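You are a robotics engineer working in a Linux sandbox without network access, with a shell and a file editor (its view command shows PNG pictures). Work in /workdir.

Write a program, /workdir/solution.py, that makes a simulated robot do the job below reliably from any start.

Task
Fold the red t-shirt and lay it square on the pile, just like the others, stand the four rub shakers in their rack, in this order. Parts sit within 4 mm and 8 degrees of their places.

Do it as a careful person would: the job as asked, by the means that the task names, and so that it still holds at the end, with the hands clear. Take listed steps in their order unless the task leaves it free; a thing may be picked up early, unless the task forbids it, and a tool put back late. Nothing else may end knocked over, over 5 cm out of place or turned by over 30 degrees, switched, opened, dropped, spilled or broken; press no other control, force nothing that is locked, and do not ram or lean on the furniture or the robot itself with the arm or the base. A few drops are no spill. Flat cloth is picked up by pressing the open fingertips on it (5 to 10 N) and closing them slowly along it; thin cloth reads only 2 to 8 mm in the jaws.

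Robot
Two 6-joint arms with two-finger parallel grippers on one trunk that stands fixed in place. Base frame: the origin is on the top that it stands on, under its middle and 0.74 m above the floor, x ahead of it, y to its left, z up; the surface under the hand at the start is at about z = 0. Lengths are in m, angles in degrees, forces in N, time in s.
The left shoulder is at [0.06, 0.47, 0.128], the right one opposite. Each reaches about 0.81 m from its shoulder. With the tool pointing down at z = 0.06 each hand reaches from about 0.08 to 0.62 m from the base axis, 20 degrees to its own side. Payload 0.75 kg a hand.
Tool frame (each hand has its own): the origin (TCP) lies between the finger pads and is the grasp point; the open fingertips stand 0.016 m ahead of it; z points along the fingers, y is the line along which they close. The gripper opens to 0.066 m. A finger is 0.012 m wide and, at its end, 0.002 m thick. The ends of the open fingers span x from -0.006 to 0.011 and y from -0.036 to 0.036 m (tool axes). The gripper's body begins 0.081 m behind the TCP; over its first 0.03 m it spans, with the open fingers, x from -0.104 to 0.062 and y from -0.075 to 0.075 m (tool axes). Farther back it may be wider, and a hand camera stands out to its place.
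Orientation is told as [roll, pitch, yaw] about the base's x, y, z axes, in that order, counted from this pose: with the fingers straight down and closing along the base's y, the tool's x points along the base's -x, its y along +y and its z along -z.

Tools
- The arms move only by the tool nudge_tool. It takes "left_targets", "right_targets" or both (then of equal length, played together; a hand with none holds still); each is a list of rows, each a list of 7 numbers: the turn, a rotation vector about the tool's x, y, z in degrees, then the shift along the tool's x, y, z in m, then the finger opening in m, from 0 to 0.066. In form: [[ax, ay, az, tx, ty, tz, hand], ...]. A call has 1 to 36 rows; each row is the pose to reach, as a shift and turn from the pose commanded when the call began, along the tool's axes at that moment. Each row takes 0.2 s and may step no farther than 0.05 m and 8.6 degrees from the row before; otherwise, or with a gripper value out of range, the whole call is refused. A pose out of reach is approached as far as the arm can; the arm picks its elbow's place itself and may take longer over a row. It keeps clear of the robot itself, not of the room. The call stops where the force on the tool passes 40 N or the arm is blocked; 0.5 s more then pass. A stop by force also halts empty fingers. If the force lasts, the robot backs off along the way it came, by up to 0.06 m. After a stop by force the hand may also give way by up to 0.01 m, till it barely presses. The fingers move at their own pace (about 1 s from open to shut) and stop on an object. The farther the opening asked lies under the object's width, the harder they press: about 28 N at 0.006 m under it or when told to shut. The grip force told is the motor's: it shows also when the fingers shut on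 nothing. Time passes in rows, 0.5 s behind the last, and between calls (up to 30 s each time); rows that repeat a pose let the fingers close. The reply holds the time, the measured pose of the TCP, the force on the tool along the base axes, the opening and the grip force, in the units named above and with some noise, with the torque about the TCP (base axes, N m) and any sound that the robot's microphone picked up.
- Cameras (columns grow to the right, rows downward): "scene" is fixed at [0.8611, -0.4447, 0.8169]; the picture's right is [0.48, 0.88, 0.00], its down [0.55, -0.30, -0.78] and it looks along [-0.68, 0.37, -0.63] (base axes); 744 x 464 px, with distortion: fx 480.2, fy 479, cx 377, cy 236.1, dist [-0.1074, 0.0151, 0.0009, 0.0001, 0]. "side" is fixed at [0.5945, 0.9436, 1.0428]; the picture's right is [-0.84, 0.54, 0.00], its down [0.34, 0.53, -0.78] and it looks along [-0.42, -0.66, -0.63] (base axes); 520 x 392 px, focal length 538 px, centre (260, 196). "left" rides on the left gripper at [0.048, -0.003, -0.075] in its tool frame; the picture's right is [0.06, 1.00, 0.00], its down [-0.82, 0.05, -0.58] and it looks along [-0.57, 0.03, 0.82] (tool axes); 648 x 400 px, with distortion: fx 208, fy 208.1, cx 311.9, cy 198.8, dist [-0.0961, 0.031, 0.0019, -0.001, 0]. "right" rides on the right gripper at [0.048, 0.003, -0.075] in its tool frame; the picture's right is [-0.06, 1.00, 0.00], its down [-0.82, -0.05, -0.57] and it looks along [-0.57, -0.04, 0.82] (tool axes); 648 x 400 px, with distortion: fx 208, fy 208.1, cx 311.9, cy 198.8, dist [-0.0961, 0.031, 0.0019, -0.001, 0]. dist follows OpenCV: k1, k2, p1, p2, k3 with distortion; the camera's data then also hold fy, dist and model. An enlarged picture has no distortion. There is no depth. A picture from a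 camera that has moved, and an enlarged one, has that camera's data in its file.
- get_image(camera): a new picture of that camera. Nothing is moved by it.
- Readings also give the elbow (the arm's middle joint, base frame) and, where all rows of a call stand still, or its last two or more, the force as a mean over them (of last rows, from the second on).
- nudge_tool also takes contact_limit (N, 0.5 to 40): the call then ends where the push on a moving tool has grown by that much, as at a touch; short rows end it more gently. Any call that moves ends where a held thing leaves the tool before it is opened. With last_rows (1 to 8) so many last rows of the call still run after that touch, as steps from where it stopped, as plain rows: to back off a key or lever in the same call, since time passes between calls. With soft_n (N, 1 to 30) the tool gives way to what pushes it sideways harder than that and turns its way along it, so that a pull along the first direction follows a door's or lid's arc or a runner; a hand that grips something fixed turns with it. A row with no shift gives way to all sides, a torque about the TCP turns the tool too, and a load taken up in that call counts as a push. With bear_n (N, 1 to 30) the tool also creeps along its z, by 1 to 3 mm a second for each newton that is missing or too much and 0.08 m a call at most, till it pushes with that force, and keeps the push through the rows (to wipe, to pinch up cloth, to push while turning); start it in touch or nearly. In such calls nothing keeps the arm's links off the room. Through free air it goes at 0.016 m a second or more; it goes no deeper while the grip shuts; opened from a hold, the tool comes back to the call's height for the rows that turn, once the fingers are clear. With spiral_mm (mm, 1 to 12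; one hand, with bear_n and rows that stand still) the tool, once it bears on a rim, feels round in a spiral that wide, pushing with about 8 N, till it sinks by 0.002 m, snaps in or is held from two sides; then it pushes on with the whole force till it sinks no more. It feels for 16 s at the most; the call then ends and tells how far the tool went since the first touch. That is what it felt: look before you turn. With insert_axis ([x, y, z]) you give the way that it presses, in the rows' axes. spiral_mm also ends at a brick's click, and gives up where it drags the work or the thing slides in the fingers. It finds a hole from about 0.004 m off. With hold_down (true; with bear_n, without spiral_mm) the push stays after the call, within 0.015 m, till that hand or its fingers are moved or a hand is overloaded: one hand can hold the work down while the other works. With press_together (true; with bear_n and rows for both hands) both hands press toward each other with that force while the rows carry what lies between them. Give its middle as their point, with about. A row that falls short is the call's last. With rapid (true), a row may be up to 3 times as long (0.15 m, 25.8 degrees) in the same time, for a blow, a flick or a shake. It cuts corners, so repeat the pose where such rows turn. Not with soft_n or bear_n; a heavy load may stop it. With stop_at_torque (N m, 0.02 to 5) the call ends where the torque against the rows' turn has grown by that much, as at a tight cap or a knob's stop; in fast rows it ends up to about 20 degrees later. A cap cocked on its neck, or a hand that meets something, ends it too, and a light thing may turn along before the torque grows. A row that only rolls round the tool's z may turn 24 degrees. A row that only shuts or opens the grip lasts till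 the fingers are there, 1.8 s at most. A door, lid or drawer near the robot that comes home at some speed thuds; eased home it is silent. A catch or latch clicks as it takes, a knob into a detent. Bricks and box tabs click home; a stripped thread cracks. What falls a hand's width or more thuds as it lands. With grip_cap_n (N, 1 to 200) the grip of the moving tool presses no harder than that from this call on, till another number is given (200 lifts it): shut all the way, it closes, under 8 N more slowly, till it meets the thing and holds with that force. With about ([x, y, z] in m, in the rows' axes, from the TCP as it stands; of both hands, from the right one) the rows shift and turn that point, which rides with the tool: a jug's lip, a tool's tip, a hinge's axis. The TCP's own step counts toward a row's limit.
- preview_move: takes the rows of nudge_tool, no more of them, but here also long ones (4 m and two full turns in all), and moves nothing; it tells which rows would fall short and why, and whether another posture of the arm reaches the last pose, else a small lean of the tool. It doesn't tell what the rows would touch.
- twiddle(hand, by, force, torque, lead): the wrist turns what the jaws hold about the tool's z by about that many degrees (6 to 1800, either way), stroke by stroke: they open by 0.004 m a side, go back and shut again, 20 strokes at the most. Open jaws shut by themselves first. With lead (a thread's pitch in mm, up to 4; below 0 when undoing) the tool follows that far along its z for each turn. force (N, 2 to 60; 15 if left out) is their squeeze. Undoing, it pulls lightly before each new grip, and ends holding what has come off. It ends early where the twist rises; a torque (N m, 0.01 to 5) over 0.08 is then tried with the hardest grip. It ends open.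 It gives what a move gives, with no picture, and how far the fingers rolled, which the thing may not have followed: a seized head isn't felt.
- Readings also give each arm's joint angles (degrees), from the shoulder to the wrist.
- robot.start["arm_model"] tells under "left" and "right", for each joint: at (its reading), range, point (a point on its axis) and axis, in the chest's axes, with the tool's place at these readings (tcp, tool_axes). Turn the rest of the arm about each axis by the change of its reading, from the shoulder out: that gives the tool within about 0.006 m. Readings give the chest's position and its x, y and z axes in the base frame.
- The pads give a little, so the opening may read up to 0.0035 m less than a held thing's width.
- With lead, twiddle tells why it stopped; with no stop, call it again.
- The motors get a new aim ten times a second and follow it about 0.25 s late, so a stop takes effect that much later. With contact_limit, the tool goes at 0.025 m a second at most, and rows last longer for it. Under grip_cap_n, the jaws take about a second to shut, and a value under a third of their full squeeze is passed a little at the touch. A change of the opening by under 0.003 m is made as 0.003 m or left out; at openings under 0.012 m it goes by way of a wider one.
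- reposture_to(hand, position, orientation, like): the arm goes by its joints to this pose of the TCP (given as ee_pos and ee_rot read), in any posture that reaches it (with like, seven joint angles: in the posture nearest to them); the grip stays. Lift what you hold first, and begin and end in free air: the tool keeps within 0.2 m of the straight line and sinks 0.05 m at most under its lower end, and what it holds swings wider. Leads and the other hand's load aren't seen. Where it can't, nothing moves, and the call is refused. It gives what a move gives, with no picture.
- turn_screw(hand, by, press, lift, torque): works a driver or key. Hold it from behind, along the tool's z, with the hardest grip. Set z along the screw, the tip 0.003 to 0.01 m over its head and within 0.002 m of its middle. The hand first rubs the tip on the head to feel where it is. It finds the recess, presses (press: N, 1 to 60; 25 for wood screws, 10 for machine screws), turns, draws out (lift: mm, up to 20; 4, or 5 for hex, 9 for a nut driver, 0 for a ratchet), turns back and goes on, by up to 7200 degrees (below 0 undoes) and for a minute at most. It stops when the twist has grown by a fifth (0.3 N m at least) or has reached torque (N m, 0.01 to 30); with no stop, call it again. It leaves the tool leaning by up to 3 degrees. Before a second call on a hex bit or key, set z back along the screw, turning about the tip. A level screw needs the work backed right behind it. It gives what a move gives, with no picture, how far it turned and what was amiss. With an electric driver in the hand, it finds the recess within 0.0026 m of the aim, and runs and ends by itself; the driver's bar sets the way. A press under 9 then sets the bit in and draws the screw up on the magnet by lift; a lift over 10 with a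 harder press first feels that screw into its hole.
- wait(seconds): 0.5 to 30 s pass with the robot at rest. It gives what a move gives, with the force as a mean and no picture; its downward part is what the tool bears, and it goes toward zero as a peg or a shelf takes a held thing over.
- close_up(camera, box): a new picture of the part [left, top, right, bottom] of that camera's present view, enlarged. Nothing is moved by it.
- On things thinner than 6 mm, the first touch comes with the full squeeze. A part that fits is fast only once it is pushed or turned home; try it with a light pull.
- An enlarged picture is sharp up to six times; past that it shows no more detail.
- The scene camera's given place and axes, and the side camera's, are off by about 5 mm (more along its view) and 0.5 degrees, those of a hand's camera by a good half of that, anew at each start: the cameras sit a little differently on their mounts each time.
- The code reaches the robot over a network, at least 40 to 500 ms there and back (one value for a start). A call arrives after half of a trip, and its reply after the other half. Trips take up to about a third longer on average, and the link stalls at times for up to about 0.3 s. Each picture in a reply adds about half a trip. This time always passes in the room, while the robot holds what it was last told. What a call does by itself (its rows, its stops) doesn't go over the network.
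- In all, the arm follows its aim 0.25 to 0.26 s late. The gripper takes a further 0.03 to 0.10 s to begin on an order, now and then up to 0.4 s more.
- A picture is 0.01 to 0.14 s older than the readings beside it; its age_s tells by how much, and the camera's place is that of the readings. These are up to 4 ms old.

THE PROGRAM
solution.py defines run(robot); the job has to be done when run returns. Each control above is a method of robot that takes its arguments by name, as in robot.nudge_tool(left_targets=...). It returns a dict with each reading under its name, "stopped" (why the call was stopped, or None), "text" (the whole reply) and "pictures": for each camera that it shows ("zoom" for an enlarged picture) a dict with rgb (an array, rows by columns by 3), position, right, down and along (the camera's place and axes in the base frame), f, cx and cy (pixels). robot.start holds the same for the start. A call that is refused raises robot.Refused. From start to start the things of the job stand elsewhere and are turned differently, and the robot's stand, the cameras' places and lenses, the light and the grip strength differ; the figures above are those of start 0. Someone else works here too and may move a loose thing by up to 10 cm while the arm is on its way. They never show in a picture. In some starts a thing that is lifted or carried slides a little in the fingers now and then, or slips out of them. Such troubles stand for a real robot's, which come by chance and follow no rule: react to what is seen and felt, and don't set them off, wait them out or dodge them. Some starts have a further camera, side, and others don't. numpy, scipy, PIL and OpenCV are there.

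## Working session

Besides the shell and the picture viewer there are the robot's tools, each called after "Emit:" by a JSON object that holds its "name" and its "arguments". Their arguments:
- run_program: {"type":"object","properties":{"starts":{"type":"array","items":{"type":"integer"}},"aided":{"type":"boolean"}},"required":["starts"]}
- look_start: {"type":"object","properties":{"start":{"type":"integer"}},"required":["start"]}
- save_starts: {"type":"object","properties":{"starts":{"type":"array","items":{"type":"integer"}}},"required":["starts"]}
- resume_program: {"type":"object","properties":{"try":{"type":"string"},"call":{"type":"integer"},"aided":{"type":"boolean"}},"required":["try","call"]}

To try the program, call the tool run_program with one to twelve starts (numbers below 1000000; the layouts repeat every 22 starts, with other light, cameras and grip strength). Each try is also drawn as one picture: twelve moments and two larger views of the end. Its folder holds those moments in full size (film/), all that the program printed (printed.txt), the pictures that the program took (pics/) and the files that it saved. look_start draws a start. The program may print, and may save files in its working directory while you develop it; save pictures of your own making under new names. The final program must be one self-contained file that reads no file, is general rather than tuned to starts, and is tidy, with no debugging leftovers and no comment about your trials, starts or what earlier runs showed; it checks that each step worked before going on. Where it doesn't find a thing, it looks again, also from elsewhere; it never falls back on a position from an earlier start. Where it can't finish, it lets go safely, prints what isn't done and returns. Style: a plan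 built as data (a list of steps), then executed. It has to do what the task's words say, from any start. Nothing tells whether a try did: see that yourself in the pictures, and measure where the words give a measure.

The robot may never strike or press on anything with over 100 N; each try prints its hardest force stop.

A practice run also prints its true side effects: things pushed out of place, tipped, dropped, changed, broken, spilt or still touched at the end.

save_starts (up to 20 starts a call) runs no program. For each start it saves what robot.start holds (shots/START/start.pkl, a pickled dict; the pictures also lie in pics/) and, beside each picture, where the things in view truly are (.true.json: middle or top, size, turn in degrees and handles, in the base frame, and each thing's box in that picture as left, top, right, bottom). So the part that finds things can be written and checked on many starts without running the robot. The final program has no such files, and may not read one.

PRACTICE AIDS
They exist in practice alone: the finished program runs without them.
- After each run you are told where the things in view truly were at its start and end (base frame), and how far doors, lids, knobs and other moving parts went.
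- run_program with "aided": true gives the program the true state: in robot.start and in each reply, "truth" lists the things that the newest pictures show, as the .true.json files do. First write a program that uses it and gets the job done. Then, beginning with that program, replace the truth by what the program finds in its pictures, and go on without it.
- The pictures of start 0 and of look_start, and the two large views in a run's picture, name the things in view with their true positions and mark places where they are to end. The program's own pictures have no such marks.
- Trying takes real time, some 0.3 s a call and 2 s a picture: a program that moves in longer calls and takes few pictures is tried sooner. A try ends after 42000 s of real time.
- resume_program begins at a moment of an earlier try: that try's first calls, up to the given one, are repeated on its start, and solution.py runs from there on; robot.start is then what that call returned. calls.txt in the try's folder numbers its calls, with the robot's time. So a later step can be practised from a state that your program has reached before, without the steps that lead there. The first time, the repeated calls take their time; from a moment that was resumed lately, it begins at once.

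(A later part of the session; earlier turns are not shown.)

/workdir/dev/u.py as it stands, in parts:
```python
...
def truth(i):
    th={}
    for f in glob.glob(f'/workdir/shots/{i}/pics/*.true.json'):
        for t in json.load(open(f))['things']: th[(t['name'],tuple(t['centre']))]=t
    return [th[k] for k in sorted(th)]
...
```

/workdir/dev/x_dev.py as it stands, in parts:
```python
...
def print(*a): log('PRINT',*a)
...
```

```bash
cd /workdir; ls runs | tail -12; for n in 0 14 22 7; do echo == $n; cat runs/015_start$n/log.txt | cut -c1-260; done
```

```text
014_start6
014_start7
015_start0
015_start14
015_start2
015_start21
015_start22
015_start24
015_start28
015_start29
015_start6
015_start7
== 0
0 {'SLEEVE_END': (0.106, -0.015), 'SHOULDER_GRIP': (0.008, 0.028, 0.034), 'SHOULDER_END': 0.015, 'P': 'P1', 'BACK': 7}
start [120, -57, 1.1] [364, 292, -21.0]
 pinch [('l', 0.0026, [2, 0, 14])] 54.1
side [78, 72, 75, 78, 80]
 pinch [('r', 0.0023, [0, -1, 12])] 77.6
side [-88, -87, -87, -87, -88]
 pinch [('l', 0.0, [-1, 0, 7]), ('r', 0.0, [-1, 2, 5])] 101.7
 folded [393, -55, 182.3] [-95, 95] [81, 79, -89, -90]
T half corners [[274, 67], [-102, 75], [-99, -93], [277, -85]] hem [[-96, -83], [-99, 63]] neck [280, -8] top 0.034 slabs [393, -55, 182.3] [[15, -357], [19, -364]]
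 folded [189, 22, -26.7] [-93, 119] [91, 76, -90, -91]
 folded [177, 30, -16.1] [-93, 120] [90, 80, -89, -92]
 folded [177, 32, -13.5] [-93, 124] [91, 83, -90, -90]
T turned corners [[229, -122], [260, 3], [-105, 87], [-88, -87]] hem [[-74, -90], [-105, 60]] neck [235, -70] top 0.041 slabs [177, 32, -13.5] [[118, 305], [112, 311]]
 pile [357, 298, -18.0]
 pile [410, 47, 0.3]
T fetched corners [[-77, -233], [-2, -130], [-282, 112], [-359, -59]] hem [[-352, -55], [-298, 88]] neck [-51, -188] top 0.038 slabs [421, 51, 2.0] [[5, -1], [-1, 6]]
 pinch [('l', 0.0017, [1, 17, -8]), ('r', 0.0052, [4, 1, -2])] 197.8
 pile [411, 59, -10.2]
T laid corners [[81, -126], [139, -25], [-61, 116], [-130, -13]] hem [[-123, 22], [-78, 69]] neck [-23, -113] top 0.108 slabs [411, 63, -3.0] [[64, -11], [45, -4]]
 pile [368, 249, -12.7]
back [357, 298, -18.0] [368, 249, -12.7]
T back corners [[35, -136], [142, -23], [-20, 141], [-123, 76]] hem [[-115, 82], [-47, 119]] neck [-24, -113] top 0.104 slabs [377, 232, -18.0] [[82, -20], [69, -10]]
== 14
14 {'SLEEVE_END': (0.106, -0.015), 'SHOULDER_GRIP': (0.008, 0.028, 0.034), 'SHOULDER_END': 0.015, 'P': 'P1', 'BACK': 10, 'FOLD_GRIP': (0.022, 0.015, 0.054)}
start [124, -57, 2.5] [412, 276, 3.0]
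 pinch [('l', 0.0031, [0, -3, 11])] 50.4
side [83, 73, 76, 79, 81]
 pinch [('r', 0.0032, [-3, 2, 15])] 72.7
side [-77, -78, -84, -88, -91]
 pinch [('l', 0.0004, [3, -2, 2]), ('r', 0.0023, [3, 2, 8])] 99.5
 folded [433, -51, 200.5] [-95, 116] [86, 86, -88, -81]
T half corners [[89, 87], [-97, 89], [-97, -85], [109, -70]] hem [[-95, -70], [-94, 72]] neck [36, 71] top 0.056 slabs [433, -51, 200.5] [[-92, -314], [-88, -322]]
 folded [179, 60, -23.1] [-101, 110] [93, 77, -86, -90]
 folded [178, 56, -23.0] [-101, 111] [91, 77, -87, -90]
 folded [178, 53, -23.4] [-101, 111] [90, 78, -87, -90]
T turned corners [[106, -81], [97, 75], [-88, 94], [-105, -79]] hem [[-100, -60], [-87, 76]] neck [32, 54] top 0.053 slabs [178, 53, -23.4] [[124, 296], [115, 300]]
 pile [401, 278, 2.3]
 pile [412, 46, 1.4]
T fetched corners [[-173, -102], [-115, 43], [-273, 140], [-363, -9]] hem [[-350, 5], [-280, 123]] neck [-182, 52] top 0.053 slabs [413, 44, 2.0] [[5, -1], [-1, 6]]
 pinch [('l', 0.0, [9, 21, -3]), ('r', 0.0056, [-4, 2, -2])] 202.1
 pile [413, 48, -5.0]
T laid corners [[-37, -151], [86, -65], [8, 27], [-156, -78]] hem [[-59, -126], [-146, -96]] neck [-52, -9] top 0.123 slabs [449, 39, -7.0] [[-12, 7], [-20, 12]]
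 pile [468, 333, -23.6]
back [401, 278, 2.3] [468, 333, -23.6]
T back corners [[-9, -151], [57, 33], [-85, 83], [-151, -88]] hem [[-37, -136], [-142, -96]] neck [-77, 87] top 0.11 slabs [429, 146, -18.0] [[-8, 7], [-16, 13]]
== 22
22 {'SLEEVE_END': (0.116, -0.013), 'SLEEVE_ARC': (-0.02, 1.1), 'SHOULDER_GRIP': (0.008, 0.028, 0.034), 'SHOULDER_END': 0.015, 'P': 'P1', 'BACK': 14}
start [121, -56, 1.1] [356, 300, -15.0]
 pinch [('l', 0.0033, [0, -2, 14])] 54.2
 pinch [('l', 0.0042, [-1, -1, 10])] 79.7
side [83, 77, 79, 79, 78]
 pinch [('r', 0.0033, [1, 3, 14])] 103.9
 pinch [('r', 0.0022, [1, 1, 2])] 133.8
side [-84, -87, -89, -87, -86]
 pinch [('l', 0.0024, [4, 2, 7]), ('r', 0.002, [5, 6, 9])] 159.6
 folded [444, -54, 181.6] [-95, 100] [83, 104, -90, -89]
T half corners [[90, 84], [-99, 72], [-97, -96], [91, -88]] hem [[-94, -43], [-94, 16]] neck [-70, -6] top 0.04 slabs [444, -54, 181.6] [[72, -358], [75, -365]]
 folded [182, 34, 3.3] [-95, 91] [92, 103, -90, -88]
T turned corners [[-92, -89], [101, -79], [101, 91], [-92, 80]] hem [[-87, -35], [-86, 26]] neck [-61, 0] top 0.039 slabs [182, 34, 3.3] [[196, 256], [193, 263]]
 pile [357, 299, -17.9]
 pile [414, 45, -0.8]
T fetched corners [[-320, -108], [-128, -87], [-138, 83], [-330, 61]] hem [[-318, -54], [-321, 7]] neck [-294, -17] top 0.039 slabs [415, 48, 0.0] [[6, 0], [-1, 6]]
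 pinch [('l', 0.007, [3, -1, 3]), ('r', 0.0066, [2, 4, -5])] 231.6
 pile [426, 44, -0.0]
T laid corners [[-83, -104], [110, -92], [104, 77], [-85, 76]] hem [[-80, -58], [-86, 30]] neck [-39, -12] top 0.098 slabs [415, 48, 0.0] [[6, 0], [-1, 6]]
 pile [368, 278, -7.3]
back [357, 299, -17.9] [368, 278, -7.3]
T back corners [[103, -90], [105, 77], [-85, 78], [-84, -103]] hem [[-84, -60], [-87, 35]] neck [-46, 3] top 0.1 slabs [365, 278, -7.0] [[7, 1], [0, 5]]
== 7
7 {'SLEEVE_END': (0.106, -0.015), 'SHOULDER_GRIP': (0.008, 0.028, 0.034), 'SHOULDER_END': 0.015, 'P': 'P4', 'BACK': 4}
start [137, -56, 1.2] [396, 308, -3.0]
 pinch [('l', 0.0038, [0, 0, 9])] 60.4
side [85, 78, 77, 78, 79]
 pinch [('r', 0.0034, [0, 0, 13])] 86.4
side [-82, -82, -85, -88, -90]
 pinch [('l', 0.0019, [6, 0, 5]), ('r', 0.0019, [2, 1, 7])] 112.6
 folded [444, -55, 185.9] [-92, 94] [90, 81, -90, -89]
T half corners [[89, 79], [-96, 87], [-93, -87], [88, -84]] hem [[-91, -75], [-93, 64]] neck [-68, 18] top 0.046 slabs [444, -55, 185.9] [[10, -366], [15, -373]]
 folded [184, 41, 3.3] [-95, 94] [90, 82, -91, -89]
T turned corners [[-90, -92], [92, -87], [94, 74], [-92, 83]] hem [[-88, -79], [-90, 58]] neck [-62, 15] top 0.037 slabs [184, 41, 3.3] [[227, 255], [222, 261]]
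 pile [391, 309, -6.5]
 pile [413, 46, -0.4]
T fetched corners [[-314, -100], [-132, -85], [-140, 76], [-326, 74]] hem [[-312, -87], [-322, 49]] neck [-292, 8] top 0.037 slabs [413, 44, 0.0] [[5, 1], [-1, 7]]
 pinch [('l', 0.008, [0, -1, 4]), ('r', 0.0068, [0, 2, 0])] 184.2
 pile [412, 42, -6.7]
T laid corners [[104, -92], [108, 68], [-75, 80], [-85, -91]] hem [[-85, -63], [-75, 27]] neck [-58, 6] top 0.094 slabs [413, 44, 0.0] [[5, 1], [-1, 7]]
 pile [392, 238, 15.6]
back [391, 309, -6.5] [392, 238, 15.6]
T back corners [[48, -63], [115, 81], [-60, 120], [-103, -48]] hem [[-100, -21], [-70, 103]] neck [-57, 92] top 0.116 slabs [395, 202, 0.0] [[6, 0], [-1, 6]]
```

```bash
cd /workdir; cat dev/D.py dev/mm.py dev/cs.py dev/t6.py dev/fake.py dev/mkr dev/mk dev/u.py; ls runs/015_start0 runs/015_start0/pics | head -80
```

```text
"offline data: calibrated views of an earlier run"
from L import *
def load(run,n,name='s0',pat='0[0-2]*'):
    d=pickle.load(open(f'/workdir/runs/{run}_start{n}/{name}.pkl','rb')); arms={}
    for h,v in d.pop('arms').items(): a=Arm.__new__(Arm); a.__dict__.update(v); arms[h]=a
    V=[]
    for f in sorted(glob.glob(f'/workdir/runs/{run}_start{n}/pics/{pat}.png')):
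        c=f.split('_')[-1][:-4]
        if c=='zoom': continue
        v=View(loadpic(f),arms.get(c)); v.name=f.split('/')[-1][:-4]; V.append(v)
    return arms,V,d
"mm.py RUN m1,m3 scale: mosaics of all starts -> /tmp/a.png"
import cv2,numpy as np,sys,glob,re
runs=sorted(glob.glob(f'/workdir/runs/{sys.argv[1]}_start*'),key=lambda s:int(re.search(r'start(\d+)',s)[1])); k=float(sys.argv[3]); rows=[]
for name in sys.argv[2].split(','):
    ims=[]
    for r in runs:
        if name[0]=='z':
            fs=sorted(glob.glob(r+'/pics/*zoom.png')); im=cv2.imread(fs[int(name[1:])]) if len(fs)>int(name[1:]) else None
            if im is not None: h,w=im.shape[:2]; im=cv2.resize(im[:,max(0,(w-h)//2):(w+h)//2],(270,270),interpolation=cv2.INTER_AREA)
        else:
            im=cv2.imread(f'{r}/{name}.png')
            if im is not None: w=im.shape[1]//2; im=np.hstack([im[:,w+135:w+270],im[:,270:405]]) if w>300 else im[:,135:405].copy()
        ims.append(im)
    H=max([i.shape[0] for i in ims if i is not None]+[30]); ims=[np.zeros((H,270,3),np.uint8) if i is None else i for i in ims]
    for r,im in zip(runs,ims): cv2.putText(im,r.split('start')[1],(3,20),0,.7,(0,255,255),2)
    rows.append(np.hstack(ims))
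cv2.imwrite('/tmp/a.png',cv2.resize(np.vstack(rows),None,fx=k,fy=k,interpolation=cv2.INTER_AREA))
"cs.py cols scale RUN:n:pic,pic ... -> /tmp/a.png"
import sys,cv2,glob,numpy as np
cols=int(sys.argv[1]); k=float(sys.argv[2]); ims=[]
for a in sys.argv[3:]:
    r,n,ps=a.split(':')
    for p in ps.split(','):
        f=sorted(glob.glob(f'/workdir/runs/{r}_start{n}/pics/{p}*.png') or glob.glob(f'/workdir/runs/{r}_start{n}/{p}*.png'))[0]; im=cv2.imread(f); W,H=int(648*k),int(400*k)
        s=min(W/im.shape[1],H/im.shape[0]); im=cv2.resize(im,None,fx=s,fy=s,interpolation=cv2.INTER_AREA); o=np.zeros((H,W,3),np.uint8); o[:im.shape[0],:im.shape[1]]=im[:H,:W]
        cv2.putText(o,f'{n}:{p}',(3,14),0,.5,(0,255,255),1); ims.append(o)
while len(ims)%cols: ims.append(ims[0]*0)
cv2.imwrite('/tmp/a.png',np.vstack([np.hstack(ims[i:i+cols]) for i in range(0,len(ims),cols)]))
from fake import *
src=open('/workdir/solution.py').read(); os.makedirs('/tmp/w',exist_ok=True); os.chdir('/tmp/w')
for i in map(int,sys.argv[1:]):
    g={'__name__':'__main__'}; exec(compile(src,'sol','exec'),g); g['cloth_rays']=lambda v:np.array([[0,0,1.]])
    T=truth(i); F=g['Frame']; g['track']=lambda f,*a:f
    g['cloth_outline']=lambda v,h:np.array([[.45,0.],[.45,.01],[.44,.01],[.4,.0],[.4,.01]])
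    g['spot_shakers']=lambda v:[g['Shaker'](np.array(t['centre']),Z) for t in T if t['name']=='rub shaker']
    t=max([t for t in T if t['name'].startswith('folded')],key=lambda t:t['centre'][2]); g['spot_pile']=lambda v:F(at_height(t['centre'],0),t['yaw']-90)
    old=g['spot']; k=[t for t in T if t['name']=='display rack'][0]; g['spot']=lambda v,c,*a:F(at_height(k['centre'],0),0) if c==g['View'].brown else old(v,c,*a)
    r=Sim(i); t0=time.time(); g['run'](r); print(i,r.n,r.rows,round(time.time()-t0),'min sep',min(np.linalg.norm((t['left']-t['right'])[:3,3]) for t in r.tr[150:]).round(3),[l for l in g['LOG'] if 'PRINT' in l or 'TROUBLE' in l or l.startswith(' pile')][2:])
"kinematic stand-in for the robot: checks row limits, returns the start's pictures"
from L import *
class Sim:
    class Refused(Exception): pass
    def __init__(s,i):
        s.start=start(i); s.start['truth']=truth(i); s.r={k:v for k,v in s.start.items()}; s.n=0; s.rows=0
        s.P={h:pose(s.r[h+'_ee_pos'],Rotation.from_euler('xyz',s.r[h+'_ee_rot'],degrees=True).as_matrix()@FINGERS_DOWN) for h in HANDS}; s.P0=dict(s.P); s.tr=[]
    def nudge_tool(s,left_targets=None,right_targets=None,**o):
        s.n+=1; P0=dict(s.P); T={h:np.array(t) for h,t in (('left',left_targets),('right',right_targets)) if t is not None}
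        for k in range(len(next(iter(T.values())))):
            for h,t in T.items():
                assert 1<=len(t)<=36 and 0<=t[k,6]<=.066
                Q=P0[h]@pose(t[k,3:6],turn(t[k,:3],1)); a=np.linalg.norm(turn_between(s.P[h],Q)); d=np.linalg.norm((Q-s.P[h])[:3,3])
                assert a<8.6 and d<.05,(h,k,a,d)
                s.P[h]=Q; s.r[h+'_gripper_width']=t[k,6] or getattr(s,'held',.003)
            s.rows+=1; s.tr.append(dict(s.P))
        for h in HANDS: s.r[h+'_ee_pos']=s.P[h][:3,3].tolist(); s.r[h+'_ee_rot']=Rotation.from_matrix(s.P[h][:3,:3]@FINGERS_DOWN).as_euler('xyz',degrees=True).tolist()
        s.r['stopped']=None; s.r['clock']=s.rows*.2+s.n*.7; return dict(s.r)
    def wait(s,seconds): return dict(s.r)
    def get_image(s,camera):
        p=dict(s.start['pictures'][camera])
        if camera in HANDS:
            D=s.P[camera]@np.linalg.inv(s.P0[camera]); p['position']=(D@np.r_[p['position'],1])[:3]
            for k in('right','down','along'): p[k]=D[:3,:3]@p[k]
            p['rgb']=p['rgb']*0+120
        return {'pictures':{camera:p},'truth':s.truth(camera)}
    def truth(s,c):
        s.k=getattr(s,'k',0)+(c=='scene')
        return [dict(t,centre=[min(t['centre'][0],.37),.17,t['centre'][2]]) if 0 else t for t in s.start['truth']]
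    def close_up(s,camera,box): return {}
#!/usr/bin/env python3
"mkr exp.py RUN:state ... : dev build with embedded states"
import sys,pickle,base64,os
sys.path.insert(0,'/workdir/dev'); from u import start
S={}
for a in sys.argv[2:]:
    run,n,name=a.split(':'); d=pickle.load(open(f'/workdir/runs/{run}_start{n}/{name}.pkl','rb')); S[int(n)]=d
mods=os.environ.get('M','a_geom b_arm c_view d_cal e_cloth').split()
src=''.join(open(f'/workdir/dev/{m}.py').read() for m in mods+['x_dev'])+'\nimport base64\nSTATES=pickle.loads(base64.b64decode(%r))\n'%base64.b64encode(pickle.dumps(S)).decode()+'''
def resume(robot):
    rig=Rig.__new__(Rig); rig.robot=robot; rig.arms={}; p=robot.get_image(camera='scene')['pictures']['scene']; rig.fixed={'scene':View(p)}; rig.fixed_cameras=['scene']
    n=min(KEYS,key=lambda k:np.abs(np.array(KEYS[k])-p['position']).sum()); d=dict(STATES[n])
    for h,v in d.pop('arms').items(): a=Arm.__new__(Arm); a.__dict__.update(v); rig.arms[h]=a
    rig.wait(.5)
    return rig,n,{k:Frame(*v) if isinstance(v,tuple) and len(v)==2 and np.shape(v[0])==(3,) else v for k,v in d.items()}
'''+open('/workdir/dev/'+sys.argv[1]).read()
open('/workdir/solution.py','w').write(src); os.system('date')
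#!/bin/bash
cd /workdir/dev; cat "$@" > ../solution.py; date
import pickle,json,glob,os,numpy as np,cv2
from scipy.spatial.transform import Rotation as Rot
np.set_printoptions(precision=4,suppress=True,linewidth=200)
def start(i): return pickle.load(open(f'/workdir/shots/{i}/start.pkl','rb'))
def truth(i):
    th={}
    for f in glob.glob(f'/workdir/shots/{i}/pics/*.true.json'):
        for t in json.load(open(f))['things']: th[(t['name'],tuple(t['centre']))]=t
    return [th[k] for k in sorted(th)]
def loadpic(p):
    p=p[:-4] if p.endswith('.png') else p
    d=json.load(open(p+'.json')); d['rgb']=cv2.imread(p+'.png')[:,:,::-1].copy(); return d
def proj(c,P):
    P=np.asarray(P,float); R=np.array([c['right'],c['down'],c['along']]); q=(P-np.array(c['position']))@R.T
    z=np.maximum(q[...,2],1e-3); x=q[...,0]/z; y=q[...,1]/z
    if c.get('dist') is not None:
        k1,k2,p1,p2,k3=c['dist']; r=np.minimum(x*x+y*y,6); g=1+k1*r+k2*r*r+k3*r**3
        x,y=x*g+2*p1*x*y+p2*(r+2*x*x),y*g+p1*(r+2*y*y)+2*p2*x*y
    return np.stack([c['cx']+c['f']*x,c['cy']+c.get('fy',c['f'])*y],-1)
def top(c,z=0,x=(-0.1,0.6),y=(-0.7,0.7),res=0.001):
    X,Y=np.meshgrid(np.arange(x[0],x[1],res),np.arange(y[0],y[1],res),indexing='ij')
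    uv=proj(c,np.stack([X,Y,X*0+z],-1)).astype(np.float32)-0.5
    return cv2.remap(c['rgb'],uv[...,0],uv[...,1],cv2.INTER_LINEAR)
runs/015_start0:
calls.txt
film
film.png
log.txt
m1.png
m3.png
m4.png
m5.png
pics
printed.txt
s1.pkl
s2.pkl
s3.pkl
s4.pkl
s5.pkl
solution.py

runs/015_start0/pics:
000_left.json
000_left.png
000_right.json
000_right.png
000_scene.json
000_scene.png
000_side.json
000_side.png
003_left.json
003_left.png
004_right.json
004_right.png
006_left.json
006_left.png
007_right.json
007_right.png
010_left.json
010_left.png
011_right.json
011_right.png
013_left.json
013_left.png
014_right.json
014_right.png
017_left.json
017_left.png
018_right.json
018_right.png
020_left.json
020_left.png
021_right.json
021_right.png
024_left.json
024_left.png
025_right.json
025_right.png
027_left.json
027_left.png
028_right.json
028_right.png
031_left.json
031_left.png
032_right.json
032_right.png
034_left.json
034_left.png
035_right.json
035_right.png
036_scene.json
036_scene.png
037_side.json
037_side.png
053_left.json
053_left.png
054_right.json
054_right.png
070_left.json
070_left.png
071_right.json
071_right.png
087_left.json
```

```bash
cd /workdir; cat runs/015_start28/printed.txt | cut -c1-1500 | head -40; for n in 28 29 2 21; do echo == $n; cat runs/015_start$n/log.txt | cut -c1-230; done; python3 -c "
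import sys; sys.path.insert(0,'dev')
from u import *
for t in truth(0):
    if 'shirt' in t['name'] or 'folded' in t['name']: print({k:v for k,v in t.items() if k!='box'})
"
```

```text
== 28
28 {'SLEEVE_END': (0.116, -0.013), 'SLEEVE_ARC': (-0.02, 1.1), 'SHOULDER_GRIP': (0.016, 0.012, 0.04), 'SHOULDER_END': 0.02, 'P': 'P3', 'BACK': 7}
start [124, 43, 2.7] [388, 396, -3.0]
 pinch [('l', 0.0025, [1, -1, 14])] 58.8
 pinch [('l', 0.0025, [-3, -3, 6])] 92.0
side [84, 86, 81, 86, 88]
 pinch [('r', 0.0031, [-3, 1, 11])] 117.7
 pinch [('r', 0.0025, [-3, 2, 6])] 147.8
side [-72, -82, -86, -86, -84]
 pinch [('l', 0.0028, [0, -4, 6]), ('r', 0.0025, [-1, -1, -1])] 174.9
 folded [453, 61, 185.9] [-91, 94] [88, 88, -88, -90]
T half corners [[92, 84], [-86, 92], [-93, -81], [78, -88]] hem [[-91, -31], [-83, 29]] neck [-81, 6] top 0.039 slabs [453, 61, 185.9] [[21, -351], [25, -358]]
 folded [182, 43, -8.4] [-93, 93] [89, 88, -89, -90]
 folded [180, 40, -2.6] [-93, 92] [89, 89, -89, -91]
T turned corners [[79, -89], [91, 81], [-87, 88], [-93, -84]] hem [[-90, -33], [-82, 26]] neck [-82, 5] top 0.036 slabs [180, 40, -2.6] [[199, 378], [194, 384]]
 pile [386, 411, -6.4]
 pile [417, 45, 0.1]
T fetched corners [[-162, -95], [-142, 74], [-320, 90], [-334, -82]] hem [[-329, -31], [-318, 27]] neck [-319, 7] top 0.036 slabs [417, 42, 0.0] [[6, 0], [-1, 6]]
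 pinch [('l', 0.007, [0, -4, 1]), ('r', 0.0078, [-3, 1, -1])] 263.2
 pile [420, 43, -7.3]
T laid corners [[99, -89], [107, 83], [-67, 91], [-79, -75]] hem [[-73, -20], [-71, 35]] neck [-64, 2] top 0.094 slabs [417, 42, 0.0] [[6, 0], [-1, 6]]
 pile [395, 388, -0.5]
back [386, 411, -6.4] [395, 388, -0.5]
T back corners [[91, -86], [108, 83], [-67, 94], [-81, -73]] hem [[-73, -17], [-71, 39]] neck [-66, 20] top 0.101 slabs [402, 379, -2.0] [[5, 0], [0, 6]]
== 29
29 {'SLEEVE_END': (0.116, -0.013), 'SLEEVE_ARC': (-0.02, 1.1), 'SHOULDER_GRIP': (0.016, 0.012, 0.04), 'SHOULDER_END': 0.02, 'P': 'P4', 'BACK': 20}
start [137, -56, 1.2] [396, 308, -12.0]
 pinch [('l', 0.003, [0, 0, 9])] 56.0
 pinch [('l', 0.0025, [-2, -1, 4])] 79.1
side [84, 78, 82, 85, 81]
 pinch [('r', 0.003, [-1, 1, 13])] 106.1
 pinch [('r', 0.0025, [-2, 2, 4])] 134.1
side [-85, -84, -86, -89, -89]
 pinch [('l', 0.002, [-2, -1, 6]), ('r', 0.002, [-2, 1, 10])] 160.8
 folded [466, -59, 182.7] [-90, 95] [95, 88, -91, -90]
T half corners [[88, 80], [-82, 95], [-85, -87], [92, -82]] hem [[-79, -35], [-80, 39]] neck [-90, -1] top 0.039 slabs [466, -59, 182.7] [[52, -370], [57, -376]]
 folded [186, 36, 4.6] [-93, 95] [98, 89, -91, -90]
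T turned corners [[-83, -91], [96, -85], [85, 80], [-79, 92]] hem [[-78, -38], [-77, 34]] neck [-87, -6] top 0.038 slabs [186, 36, 4.6] [[232, 254], [227, 261]]
 pile [391, 309, -6.6]
 pile [414, 44, -0.6]
T fetched corners [[-304, -103], [-126, -82], [-150, 81], [-315, 80]] hem [[-303, -49], [-308, 23]] neck [-315, -18] top 0.038 slabs [414, 41, 0.0] [[6, 1], [-1, 7]]
 pinch [('l', 0.0053, [2, -1, 0]), ('r', 0.0055, [-1, 2, 0])] 227.4
 pile [412, 44, -4.1]
T laid corners [[-53, -103], [108, -81], [101, 84], [-55, 98]] hem [[-69, -26], [-65, 55]] neck [-71, -9] top 0.093 slabs [414, 41, 0.0] [[6, 1], [-1, 7]]
 pile [398, 304, -11.8]
back [391, 309, -6.6] [398, 304, -11.8]
T back corners [[105, -81], [101, 86], [-57, 98], [-60, -95]] hem [[-69, -26], [-66, 57]] neck [-75, -1] top 0.092 slabs [395, 294, -3.0] [[5, 0], [0, 5]]
== 2
2 {'SLEEVE_END': (0.106, -0.015), 'SHOULDER_GRIP': (0.016, 0.012, 0.04), 'SHOULDER_END': 0.02, 'P': 'P2', 'BACK': 14}
start [118, -57, 1.8] [396, 340, -15.0]
 pinch [('l', 0.0032, [1, -4, 9])] 49.5
side [81, 72, 77, 78, 80]
 pinch [('r', 0.0032, [-2, 2, 15])] 71.6
side [-85, -82, -85, -86, -88]
 pinch [('l', 0.0048, [2, -1, 2]), ('r', 0.004, [0, -2, 10])] 98.3
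 folded [429, -47, 182.0] [-87, 94] [85, 84, -85, -84]
T half corners [[78, 79], [-90, 83], [-93, -83], [83, -82]] hem [[-89, -73], [-87, 65]] neck [-84, 11] top 0.042 slabs [429, -47, 182.0] [[18, -394], [23, -401]]
 folded [180, 43, 5.2] [-90, 93] [83, 84, -87, -83]
T turned corners [[-80, -84], [100, -76], [89, 83], [-82, 82]] hem [[-77, -74], [-78, 64]] neck [-73, 7] top 0.039 slabs [180, 43, 5.2] [[243, 282], [239, 289]]
 pile [386, 345, -9.4]
 pile [415, 45, -1.0]
T fetched corners [[-314, -94], [-136, -70], [-161, 88], [-331, 72]] hem [[-312, -83], [-326, 54]] neck [-316, -2] top 0.039 slabs [422, 46, 0.0] [[5, 0], [-1, 6]]
 pinch [('l', 0.0044, [2, 1, 1]), ('r', 0.0068, [0, 1, 5])] 167.0
 pile [413, 43, -5.0]
T laid corners [[-86, -85], [99, -81], [94, 73], [-85, 88]] hem [[-83, -61], [-84, 61]] neck [-71, -9] top 0.095 slabs [422, 46, 0.0] [[5, 0], [-1, 6]]
 pile [401, 326, -9.0]
back [386, 345, -9.4] [401, 326, -9.0]
T back corners [[94, -79], [93, 75], [-84, 91], [-86, -83]] hem [[-83, -59], [-85, 63]] neck [-75, 7] top 0.095 slabs [396, 327, -5.0] [[6, 1], [1, 5]]
== 21
21 {'SLEEVE_END': (0.116, -0.013), 'SLEEVE_ARC': (-0.02, 1.1), 'SHOULDER_GRIP': (0.008, 0.028, 0.034), 'SHOULDER_END': 0.015, 'P': 'P4', 'BACK': 10, 'FOLD_GRIP': (0.013, 0.015, 0.046)}
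start [121, -56, 2.8] [364, 284, -9.0]
 pinch [('l', 0.003, [0, 0, 12])] 52.9
 pinch [('l', 0.0042, [-2, 0, 4])] 78.1
side [81, 76, 79, 78, 77]
 pinch [('r', 0.003, [0, 2, 14])] 99.6
 pinch [('r', 0.0023, [-4, 3, 4])] 127.8
side [-83, -87, -89, -91, -91]
 pinch [('l', 0.0023, [6, 1, 3]), ('r', 0.0011, [-1, 0, 9])] 155.1
 folded [440, -44, 186.1] [-95, 94] [87, 87, -90, -90]
T half corners [[101, 80], [-87, 84], [-89, -85], [95, -83]] hem [[-84, -32], [-82, 32]] neck [-49, 11] top 0.045 slabs [440, -44, 186.1] [[35, -332], [39, -340]]
 folded [182, 33, 9.3] [-95, 95] [87, 87, -90, -90]
 folded [179, 38, 4.0] [-95, 95] [88, 86, -90, -90]
T turned corners [[-100, -85], [84, -84], [92, 76], [-97, 86]] hem [[-95, -33], [-92, 33]] neck [-63, 13] top 0.034 slabs [179, 38, 4.0] [[208, 232], [203, 239]]
 pile [368, 287, -7.8]
 pile [413, 44, -0.0]
T fetched corners [[-323, -96], [-139, -82], [-142, 78], [-332, 74]] hem [[-321, -44], [-323, 22]] neck [-293, 4] top 0.034 slabs [408, 42, 0.0] [[5, 0], [-2, 6]]
 pinch [('l', 0.0027, [1, -2, 1]), ('r', 0.0042, [0, 2, -3])] 241.4
 pile [398, 37, -2.5]
T laid corners [[-96, -93], [94, -85], [93, 73], [-96, 90]] hem [[-95, -43], [-102, 63]] neck [-62, -8] top 0.094 slabs [408, 42, 0.0] [[5, 0], [-2, 6]]
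 pile [367, 285, -6.0]
back [368, 287, -7.8] [367, 285, -6.0]
T back corners [[-95, -90], [91, -80], [95, 76], [-99, 88]] hem [[-96, -41], [-103, 69]] neck [-64, 6] top 0.093 slabs [371, 267, -4.0] [[6, 0], [0, 5]]
{'name': 'folded red t-shirt', 'centre': [0.355, 0.302, 0.051], 'size': [0.18, 0.199, 0.02], 'yaw': 73.0, 'tilt': 0, 'foot_top_z': [0.041, 0.061]}
{'name': 'folded red t-shirt', 'centre': [0.359, 0.308, 0.01], 'size': [0.18, 0.199, 0.02], 'yaw': 71.0, 'tilt': 0, 'foot_top_z': [-0.002, 0.022]}
{'name': 'folded red t-shirt', 'centre': [0.363, 0.301, 0.03], 'size': [0.18, 0.199, 0.02], 'yaw': 74.0, 'tilt': 0, 'foot_top_z': [0.018, 0.043]}
{'name': 'red t-shirt', 'centre': [0.305, -0.05, 0.002], 'corners': [[0.212, -0.284, 0.003], [0.515, -0.194, 0.003], [0.505, 0.107, 0.002], [0.196, 0.176, 0.003]], 'top_z': 0.008, 'own_corners': [[0.505, 0.107, 0.002], [0.515, -0.194, 0.003], [0.212, -0.284, 0.003], [0.196, 0.176, 0.003]], 'lies_open': 1.0, 'neck': [0.125, -0.057, 0.002]}
```

```bash
cd /workdir; python3 dev/cs.py 4 0.75 015:28:m1,m3,m4,m5 015:29:m1,m3,m4,m5 015:2:m1,m3,m4,m5; ls runs/015_start28/film runs/015_start28/pics | tail -50 | tr '\n' ' '
```

```text
055_left.json 055_left.png 056_right.json 056_right.png 070_left.json 070_left.png 071_right.json 071_right.png 085_left.json 085_left.png 087_right.json 087_right.png 102_left.json 102_left.png 103_right.json 103_right.png 117_left.json 117_left.png 118_right.json 118_right.png 119_scene.json 119_scene.png 128_left.json 128_left.png 129_right.json 129_right.png 137_left.json 137_left.png 138_right.json 138_right.png 139_scene.json 139_scene.png 142_left.json 142_left.png 150_left.json 150_left.png 151_scene.json 151_scene.png 166_left.json 166_left.png 167_zoom.json 167_zoom.png 168_scene.json 168_scene.png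 176_left.json 176_left.png 178_scene.json 178_scene.png 179_zoom.json 179_zoom.png 
```

View /tmp/a.png

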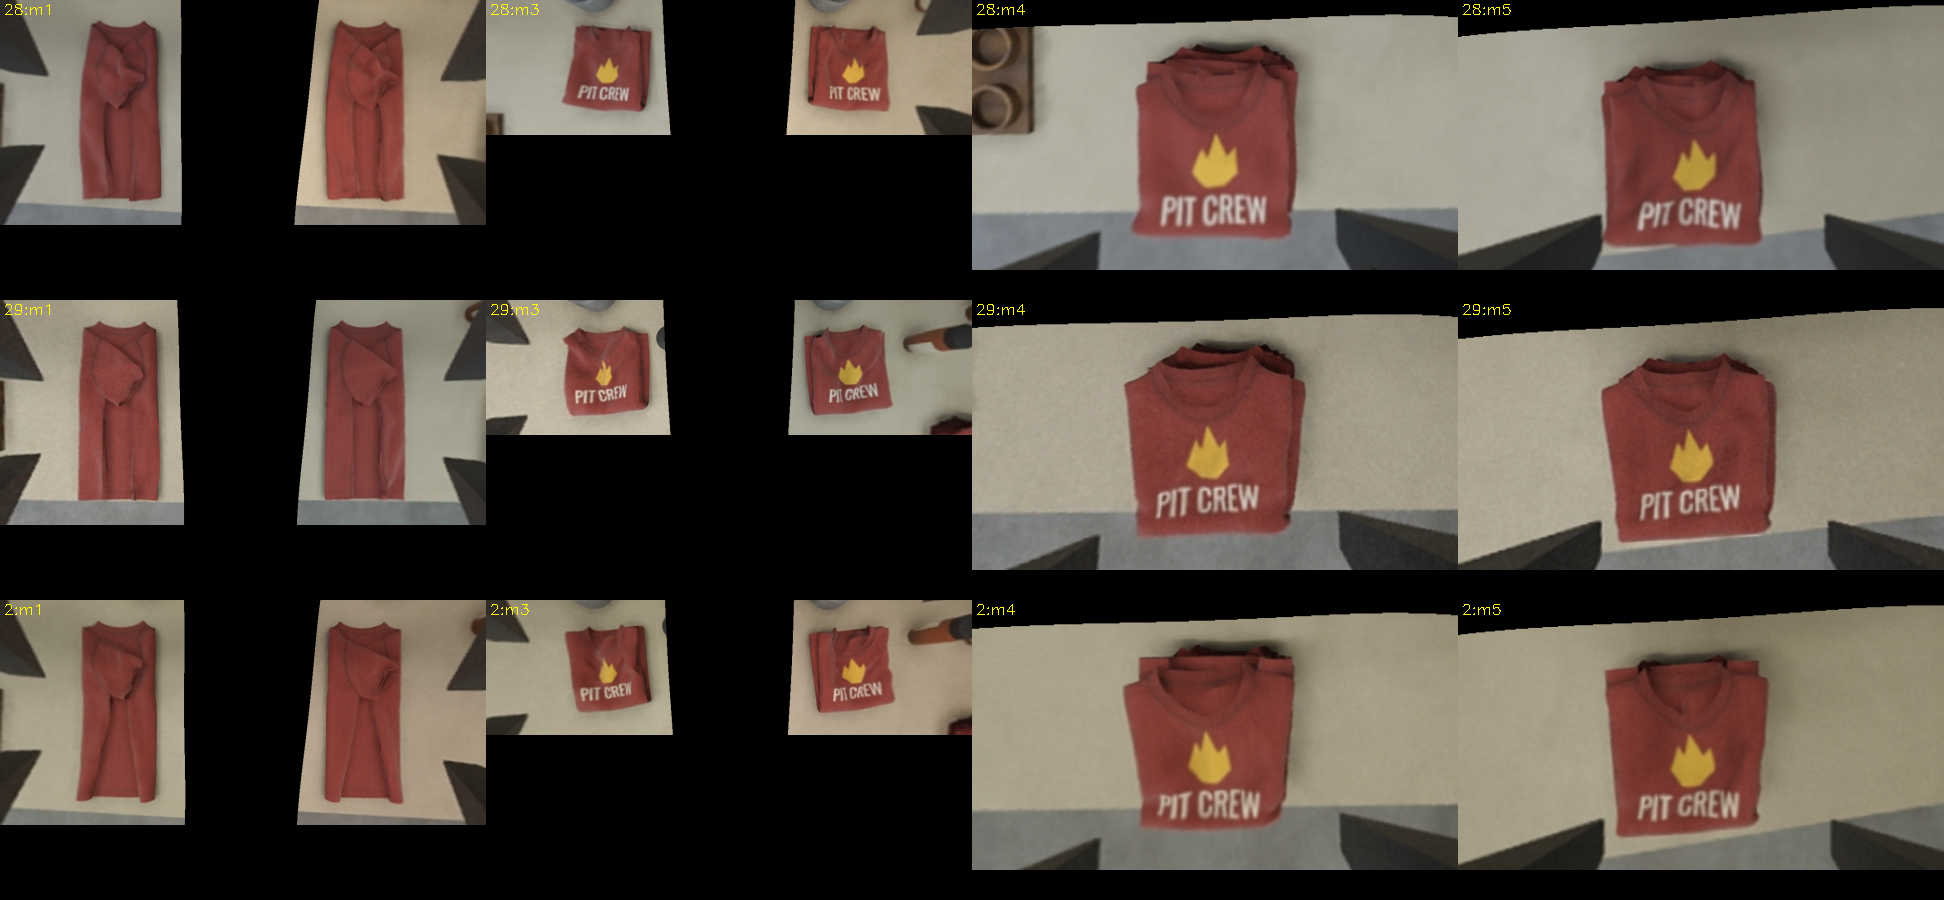

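```bash
cd /workdir; grep -H "stop" runs/01[45]_start*/log.txt | cut -c1-220; echo; grep -H -E "PRINT|TROUBLE|stop.*left the" runs/01[23]_start*/log.txt | cut -c1-200; cat dev/x7.py; cat runs/013_start17/log.txt | cut -c1-200 | tail -22
```

```text
runs/014_start2/log.txt:  stop None ['left hand out of reach, approached as far as the arm can'] [[423, 132, 25]]
runs/014_start29/log.txt:  stop stopped in row 3 (left hand): the held thing left the tool; the commanded pose is now the measured one [] [[273, 112, 72], [283, -7, 72]]
runs/014_start6/log.txt:  stop None ['left hand out of reach, approached as far as the arm can'] [[405, 181, 25]]

runs/013_start1/log.txt:PRINT a shaker does not stand where it was put; looking again
runs/013_start1/log.txt:PRINT a shaker is not where it was; looking again
runs/013_start1/log.txt:PRINT a shaker is not where it was; looking again
runs/013_start1/log.txt:PRINT a shaker is not where it was; looking again
runs/013_start1/log.txt:PRINT a shaker is not where it was; looking again
runs/013_start1/log.txt:PRINT a shaker is not where it was; looking again
runs/013_start1/log.txt:PRINT a shaker is not where it was; looking again
runs/013_start1/log.txt:TROUBLE a shaker could not be brought to its place
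runs/013_start15/log.txt:PRINT a shaker does not stand where it was put; looking again
runs/013_start15/log.txt:PRINT a shaker is not where it was; looking again
runs/013_start15/log.txt:PRINT a shaker is not where it was; looking again
runs/013_start15/log.txt:PRINT a shaker is not where it was; looking again
runs/013_start15/log.txt:PRINT a shaker is not where it was; looking again
runs/013_start15/log.txt:PRINT a shaker is not where it was; looking again
runs/013_start15/log.txt:PRINT a shaker is not where it was; looking again
runs/013_start15/log.txt:TROUBLE a shaker could not be brought to its place
runs/013_start17/log.txt:PRINT a shaker does not stand where it was put; looking again
runs/013_start17/log.txt:PRINT a shaker cannot be got at; looking again
runs/013_start17/log.txt:PRINT a shaker cannot be got at; looking again
runs/013_start17/log.txt:PRINT a shaker cannot be got at; looking again
runs/013_start17/log.txt:PRINT a shaker cannot be got at; looking again
runs/013_start17/log.txt:PRINT a shaker cannot be got at; looking again
runs/013_start17/log.txt:PRINT a shaker cannot be got at; looking again
runs/013_start17/log.txt:PRINT a shaker cannot be got at; looking again
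runs/013_start17/log.txt:TROUBLE a shaker could not be brought to its place
runs/013_start20/log.txt:PRINT a shaker does not sit in its ring; looking again
runs/013_start20/log.txt:PRINT a shaker does not stand where it was put; looking again
runs/013_start20/log.txt:PRINT a shaker cannot be got at; looking again
runs/013_start20/log.txt:PRINT a shaker cannot be got at; looking again
runs/013_start20/log.txt:PRINT a shaker cannot be got at; looking again
runs/013_start20/log.txt:PRINT a shaker cannot be got at; looking again
runs/013_start20/log.txt:TROUBLE a shaker could not be brought to its place
def spy(cls,name,f):
    old=getattr(cls,name)
    def new(*a,**k):
        r=old(*a,**k); f(r,*a); return r
    setattr(cls,name,new)
def tsh(rig,p):
    T=[t for t in rig.robot.get_image(camera='scene').get('truth',[]) if t['name']=='rub shaker']
    return min(T,key=lambda t:np.linalg.norm(np.array(t['centre'])-p)) if T else None
def print(*a): log('PRINT',*a)
mm=lambda v:(np.asarray(v)*1000).round(1).tolist()
def run(robot):
    rig,shirt=begin(robot); table=Table(rig); work=ShakerWork(rig,table); state(rig,'s0',shirt=shirt)
    _fs,_fr=fit_shaker,fit_rack
    def fs(v,g): r=_fs(v,g); log(' fit',r and mm(r.centre-g.centre),round(_fs.shown if hasattr(_fs,'shown') else globals()['fit_shaker'].shown,2),g.stands); return r
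    def fr(v,g): r=_fr(v,g); log(' rack',r and (mm(r.origin-g.origin),round(r.yaw,1)),[int(x) for x in globals()['fit_rack'].shown]); return r
    globals().update(fit_shaker=fs,fit_rack=fr)
    spy(Table,'survey',lambda r,t:log('survey',[(mm(s.centre)[:2],s.stands,round(float(s.vote),1)) for s in t.loose],mm(t.rack.origin),t.rack.yaw,mm(t.pile.origin),t.pile.yaw,rig.reply['clock']))
    spy(ShakerWork,'_lower',lambda r,w,h,t:log(' lower',mm(rig.where(h)[:3,3]-t[:3,3]),str(rig.reply['stopped'])[:30]))
    spy(ShakerWork,'_insert',lambda r,w,h,t:log(' insert',r,mm(rig.where(h)[:3,3]-t[:3,3])))
    def held(r,w,h,*a):
        P=rig.where(h); rig.look(h); T=rig.robot.get_image(camera='scene').get('truth',[]); t=min([t for t in T if t['name']=='rub shaker'],key=lambda t:np.linalg.norm(np.array(t['centre'])-P[:3,3]),default=None)
        log('carried',h,rig.opening(h),t and (mm(t['centre']-P[:3,3]),t['tilt']),rig.reply['clock'])
    spy(ShakerWork,'_carry',held)
    spy(Rig,'follow',lambda r,g,*a:r or log('  stop',str(g.reply['stopped'])[:150],[k for k in g.reply if 'reach' in k],[mm(g.where(h)[:3,3]) for h in a[0]]))
    try:
        table.survey()
        for i in range(4): work.rack_one()
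    except Trouble as e: log('TROUBLE',e)
    rig.rest(*HANDS)
 rack ([0.3, 0.5, 1.3], 22.6) [49, 45]
 fit [2.4, 1.7, 0.2] 0.83 True
carried right 0.045 ([7.4, 1.0, -18.1], 0) 109.0
 lower [1.5, 1.2, -0.2] None
 lower [1.7, -1.0, 3.2] None
 insert True [1.7, -1.0, -0.8]
 fit [0.9, -1.7, -1.2] 0.76 True
PRINT a shaker cannot be got at; looking again
survey [([106.0, 210.0], np.True_, 1.4), ([202.0, 336.0], np.True_, 1.3), ([358.0, -540.0], np.False_, 0.4)] [420.0, -548.0, 0.0] 27.0 [404.0, 292.0, 0.0] 3.0 133.4
PRINT a shaker cannot be got at; looking again
survey [([106.0, 210.0], np.True_, 3.6), ([202.0, 336.0], np.True_, 2.6), ([352.0, -534.0], np.False_, 0.5)] [412.0, -540.0, 0.0] 27.0 [404.0, 292.0, 0.0] 3.0 169.9
PRINT a shaker cannot be got at; looking again
survey [([106.0, 210.0], np.True_, 1.6), ([202.0, 342.0], np.True_, 1.4), ([364.0, -522.0], np.False_, 0.4)] [420.0, -548.0, 0.0] 27.0 [404.0, 292.0, 0.0] 3.0 189.1
PRINT a shaker cannot be got at; looking again
survey [([106.0, 210.0], np.True_, 1.6), ([208.0, 336.0], np.True_, 1.3), ([364.0, -522.0], np.False_, 0.5)] [412.0, -548.0, 0.0] 27.0 [404.0, 292.0, 0.0] 3.0 206.7
PRINT a shaker cannot be got at; looking again
survey [([106.0, 210.0], np.True_, 1.6), ([202.0, 342.0], np.True_, 1.4), ([364.0, -522.0], np.False_, 0.4)] [420.0, -548.0, 0.0] 27.0 [404.0, 292.0, 0.0] 3.0 224.6
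PRINT a shaker cannot be got at; looking again
survey [([106.0, 210.0], np.True_, 3.4), ([202.0, 336.0], np.True_, 2.6), ([346.0, -534.0], np.False_, 0.7)] [412.0, -540.0, 0.0] 27.0 [404.0, 292.0, 0.0] 3.0 262.0
PRINT a shaker cannot be got at; looking again
survey [([106.0, 210.0], np.True_, 1.6), ([196.0, 342.0], np.True_, 1.3), ([352.0, -534.0], np.False_, 0.5)] [420.0, -548.0, 0.0] 27.0 [404.0, 292.0, 0.0] 3.0 283.3
TROUBLE a shaker could not be brought to its place
```

```bash
cd /workdir/dev; cat L.py; python3 - <<'E'
from u import *
for i in range(22):
    T=truth(i); s=[t for t in T if t['name']=='red t-shirt'][0]; p=max([t for t in T if t['name'].startswith('folded')],key=lambda t:t['centre'][2]); r=[t for t in T if t['name']=='display rack'][0]
    print(i,'neck',s['neck'][:2],'pile',p['centre'][:2],p['yaw']-90,'rack',r['centre'][:2],r['yaw'],'sh',[[round(c,2) for c in t['centre'][:2]] for t in T if t['name']=='rub shaker'], set(t['name'] for t in T)-{'red t-shirt','folded red t-shirt','display rack','rub shaker'})
E
```

```text
import os
for _f in os.environ.get('M','a_geom b_arm c_view d_cal e_cloth f_find g_shake h_shirt').split(): exec(compile(open(f'/workdir/dev/{_f}.py').read(),_f,'exec'))
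import pickle,glob,json,sys,time
from u import start,truth,loadpic
np.set_printoptions(precision=2,suppress=True,linewidth=200)
def tframe(t):
    C=np.array(t['own_corners'])[:,:2]; n=np.array(t['neck'])[:2]; src=np.array([[.385,.1505],[.385,-.1505],[.079,-.23],[.079,.23],[0,0]]); dst=np.vstack([C,n])
    a=src-src.mean(0); b=dst-dst.mean(0); th=np.arctan2((a[:,0]*b[:,1]-a[:,1]*b[:,0]).sum(),(a*b).sum()); M=np.array([[np.cos(th),np.sin(th)],[-np.sin(th),np.cos(th)]])
    return Frame(np.r_[dst.mean(0)-src.mean(0)@M,0],np.degrees(th))
class Fake:
    def __init__(s,i): s.start=start(i)
0 neck [0.125, -0.057] pile [0.355, 0.302] -17.0 rack [0.36, -0.395] 90.0 sh [[0.01, 0.28], [0.12, 0.26], [0.21, -0.42], [0.23, -0.57]] set()
1 neck [0.144, 0.037] pile [0.391, 0.423] 16.0 rack [0.36, -0.295] 90.0 sh [[0.03, -0.27], [0.05, 0.29], [0.21, 0.42], [0.22, -0.27]] set()
2 neck [0.125, -0.057] pile [0.39, 0.347] -9.0 rack [0.36, -0.395] 90.0 sh [[0.11, 0.34], [0.11, 0.21], [0.2, -0.48], [0.2, -0.37]] set()
3 neck [0.116, -0.066] pile [0.394, 0.285] 14.0 rack [0.36, -0.395] 90.0 sh [[0.13, -0.28], [0.15, 0.35], [0.2, -0.45], [0.21, 0.25]] set()
4 neck [0.099, 0.033] pile [0.368, 0.386] -22.0 rack [0.36, -0.295] 90.0 sh [[0.11, -0.33], [0.19, 0.43], [0.22, -0.25], [0.24, 0.58]] set()
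5 neck [0.135, 0.042] pile [0.392, 0.378] 10.0 rack [0.36, -0.295] 90.0 sh [[0.04, 0.29], [0.15, 0.33], [0.15, -0.19], [0.22, -0.4]] set()
6 neck [0.125, 0.043] pile [0.389, 0.408] -8.0 rack [0.36, -0.295] 90.0 sh [[0.03, -0.32], [0.03, 0.23], [0.21, 0.53], [0.35, -0.42]] set()
7 neck [0.139, -0.06] pile [0.39, 0.308] -6.0 rack [0.36, -0.395] 90.0 sh [[0.05, 0.34], [0.07, -0.31], [0.12, 0.19], [0.21, -0.4]] set()
8 neck [0.125, -0.107] pile [0.391, 0.302] 7.0 rack [0.36, -0.445] 90.0 sh [[0.05, 0.17], [0.19, -0.38], [0.2, 0.35], [0.23, -0.54]] set()
9 neck [0.107, 0.038] pile [0.394, 0.425] 1.0 rack [0.36, -0.295] 90.0 sh [[0.02, 0.31], [0.14, -0.26], [0.24, -0.36], [0.33, 0.24]] set()
10 neck [0.125, -0.057] pile [0.377, 0.261] -1.0 rack [0.36, -0.395] 90.0 sh [[0.06, 0.23], [0.14, 0.22], [0.17, -0.34], [0.23, -0.53]] set()
11 neck [0.143, 0.033] pile [0.385, 0.395] 11.0 rack [0.36, -0.295] 90.0 sh [[0.1, 0.31], [0.18, 0.34], [0.19, -0.27], [0.22, -0.43]] set()
12 neck [0.07, -0.054] pile [0.38, 0.289] 7.0 rack [0.36, -0.395] 90.0 sh [[0.09, 0.31], [0.1, -0.22], [0.19, 0.24], [0.2, -0.44]] set()
13 neck [0.125, 0.043] pile [0.401, 0.364] 1.0 rack [0.36, -0.295] 90.0 sh [[0.08, 0.3], [0.11, -0.19], [0.16, -0.35], [0.32, 0.53]] set()
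14 neck [0.125, -0.056] pile [0.404, 0.277] 2.0 rack [0.36, -0.395] 90.0 sh [[0.12, 0.28], [0.16, -0.37], [0.21, 0.45], [0.23, -0.48]] set()
15 neck [0.125, 0.043] pile [0.397, 0.41] -4.0 rack [0.36, -0.295] 90.0 sh [[0.13, -0.25], [0.2, 0.32], [0.22, -0.34], [0.23, 0.5]] set()
16 neck [0.125, -0.056] pile [0.373, 0.321] -1.0 rack [0.36, -0.395] 90.0 sh [[0.06, 0.28], [0.11, -0.26], [0.18, 0.36], [0.4, -0.52]] set()
17 neck [0.095, -0.055] pile [0.401, 0.294] 10.0 rack [0.36, -0.395] 90.0 sh [[0.11, -0.32], [0.12, 0.21], [0.21, 0.34], [0.23, -0.35]] set()
18 neck [0.096, -0.063] pile [0.339, 0.263] -4.0 rack [0.31, -0.395] 90.0 sh [[-0.01, 0.29], [0.11, 0.25], [0.14, -0.35], [0.25, -0.54]] set()
19 neck [0.091, 0.032] pile [0.412, 0.427] 1.0 rack [0.36, -0.295] 90.0 sh [[0.09, 0.31], [0.21, -0.27], [0.21, -0.37], [0.23, 0.47]] set()
20 neck [0.075, -0.056] pile [0.312, 0.296] 2.0 rack [0.31, -0.395] 90.0 sh [[0.03, 0.16], [0.04, -0.33], [0.07, 0.27], [0.07, -0.25]] set()
21 neck [0.115, -0.055] pile [0.363, 0.284] -9.0 rack [0.36, -0.395] 90.0 sh [[0.1, 0.26], [0.14, -0.32], [0.2, 0.41], [0.25, -0.57]] set()
```

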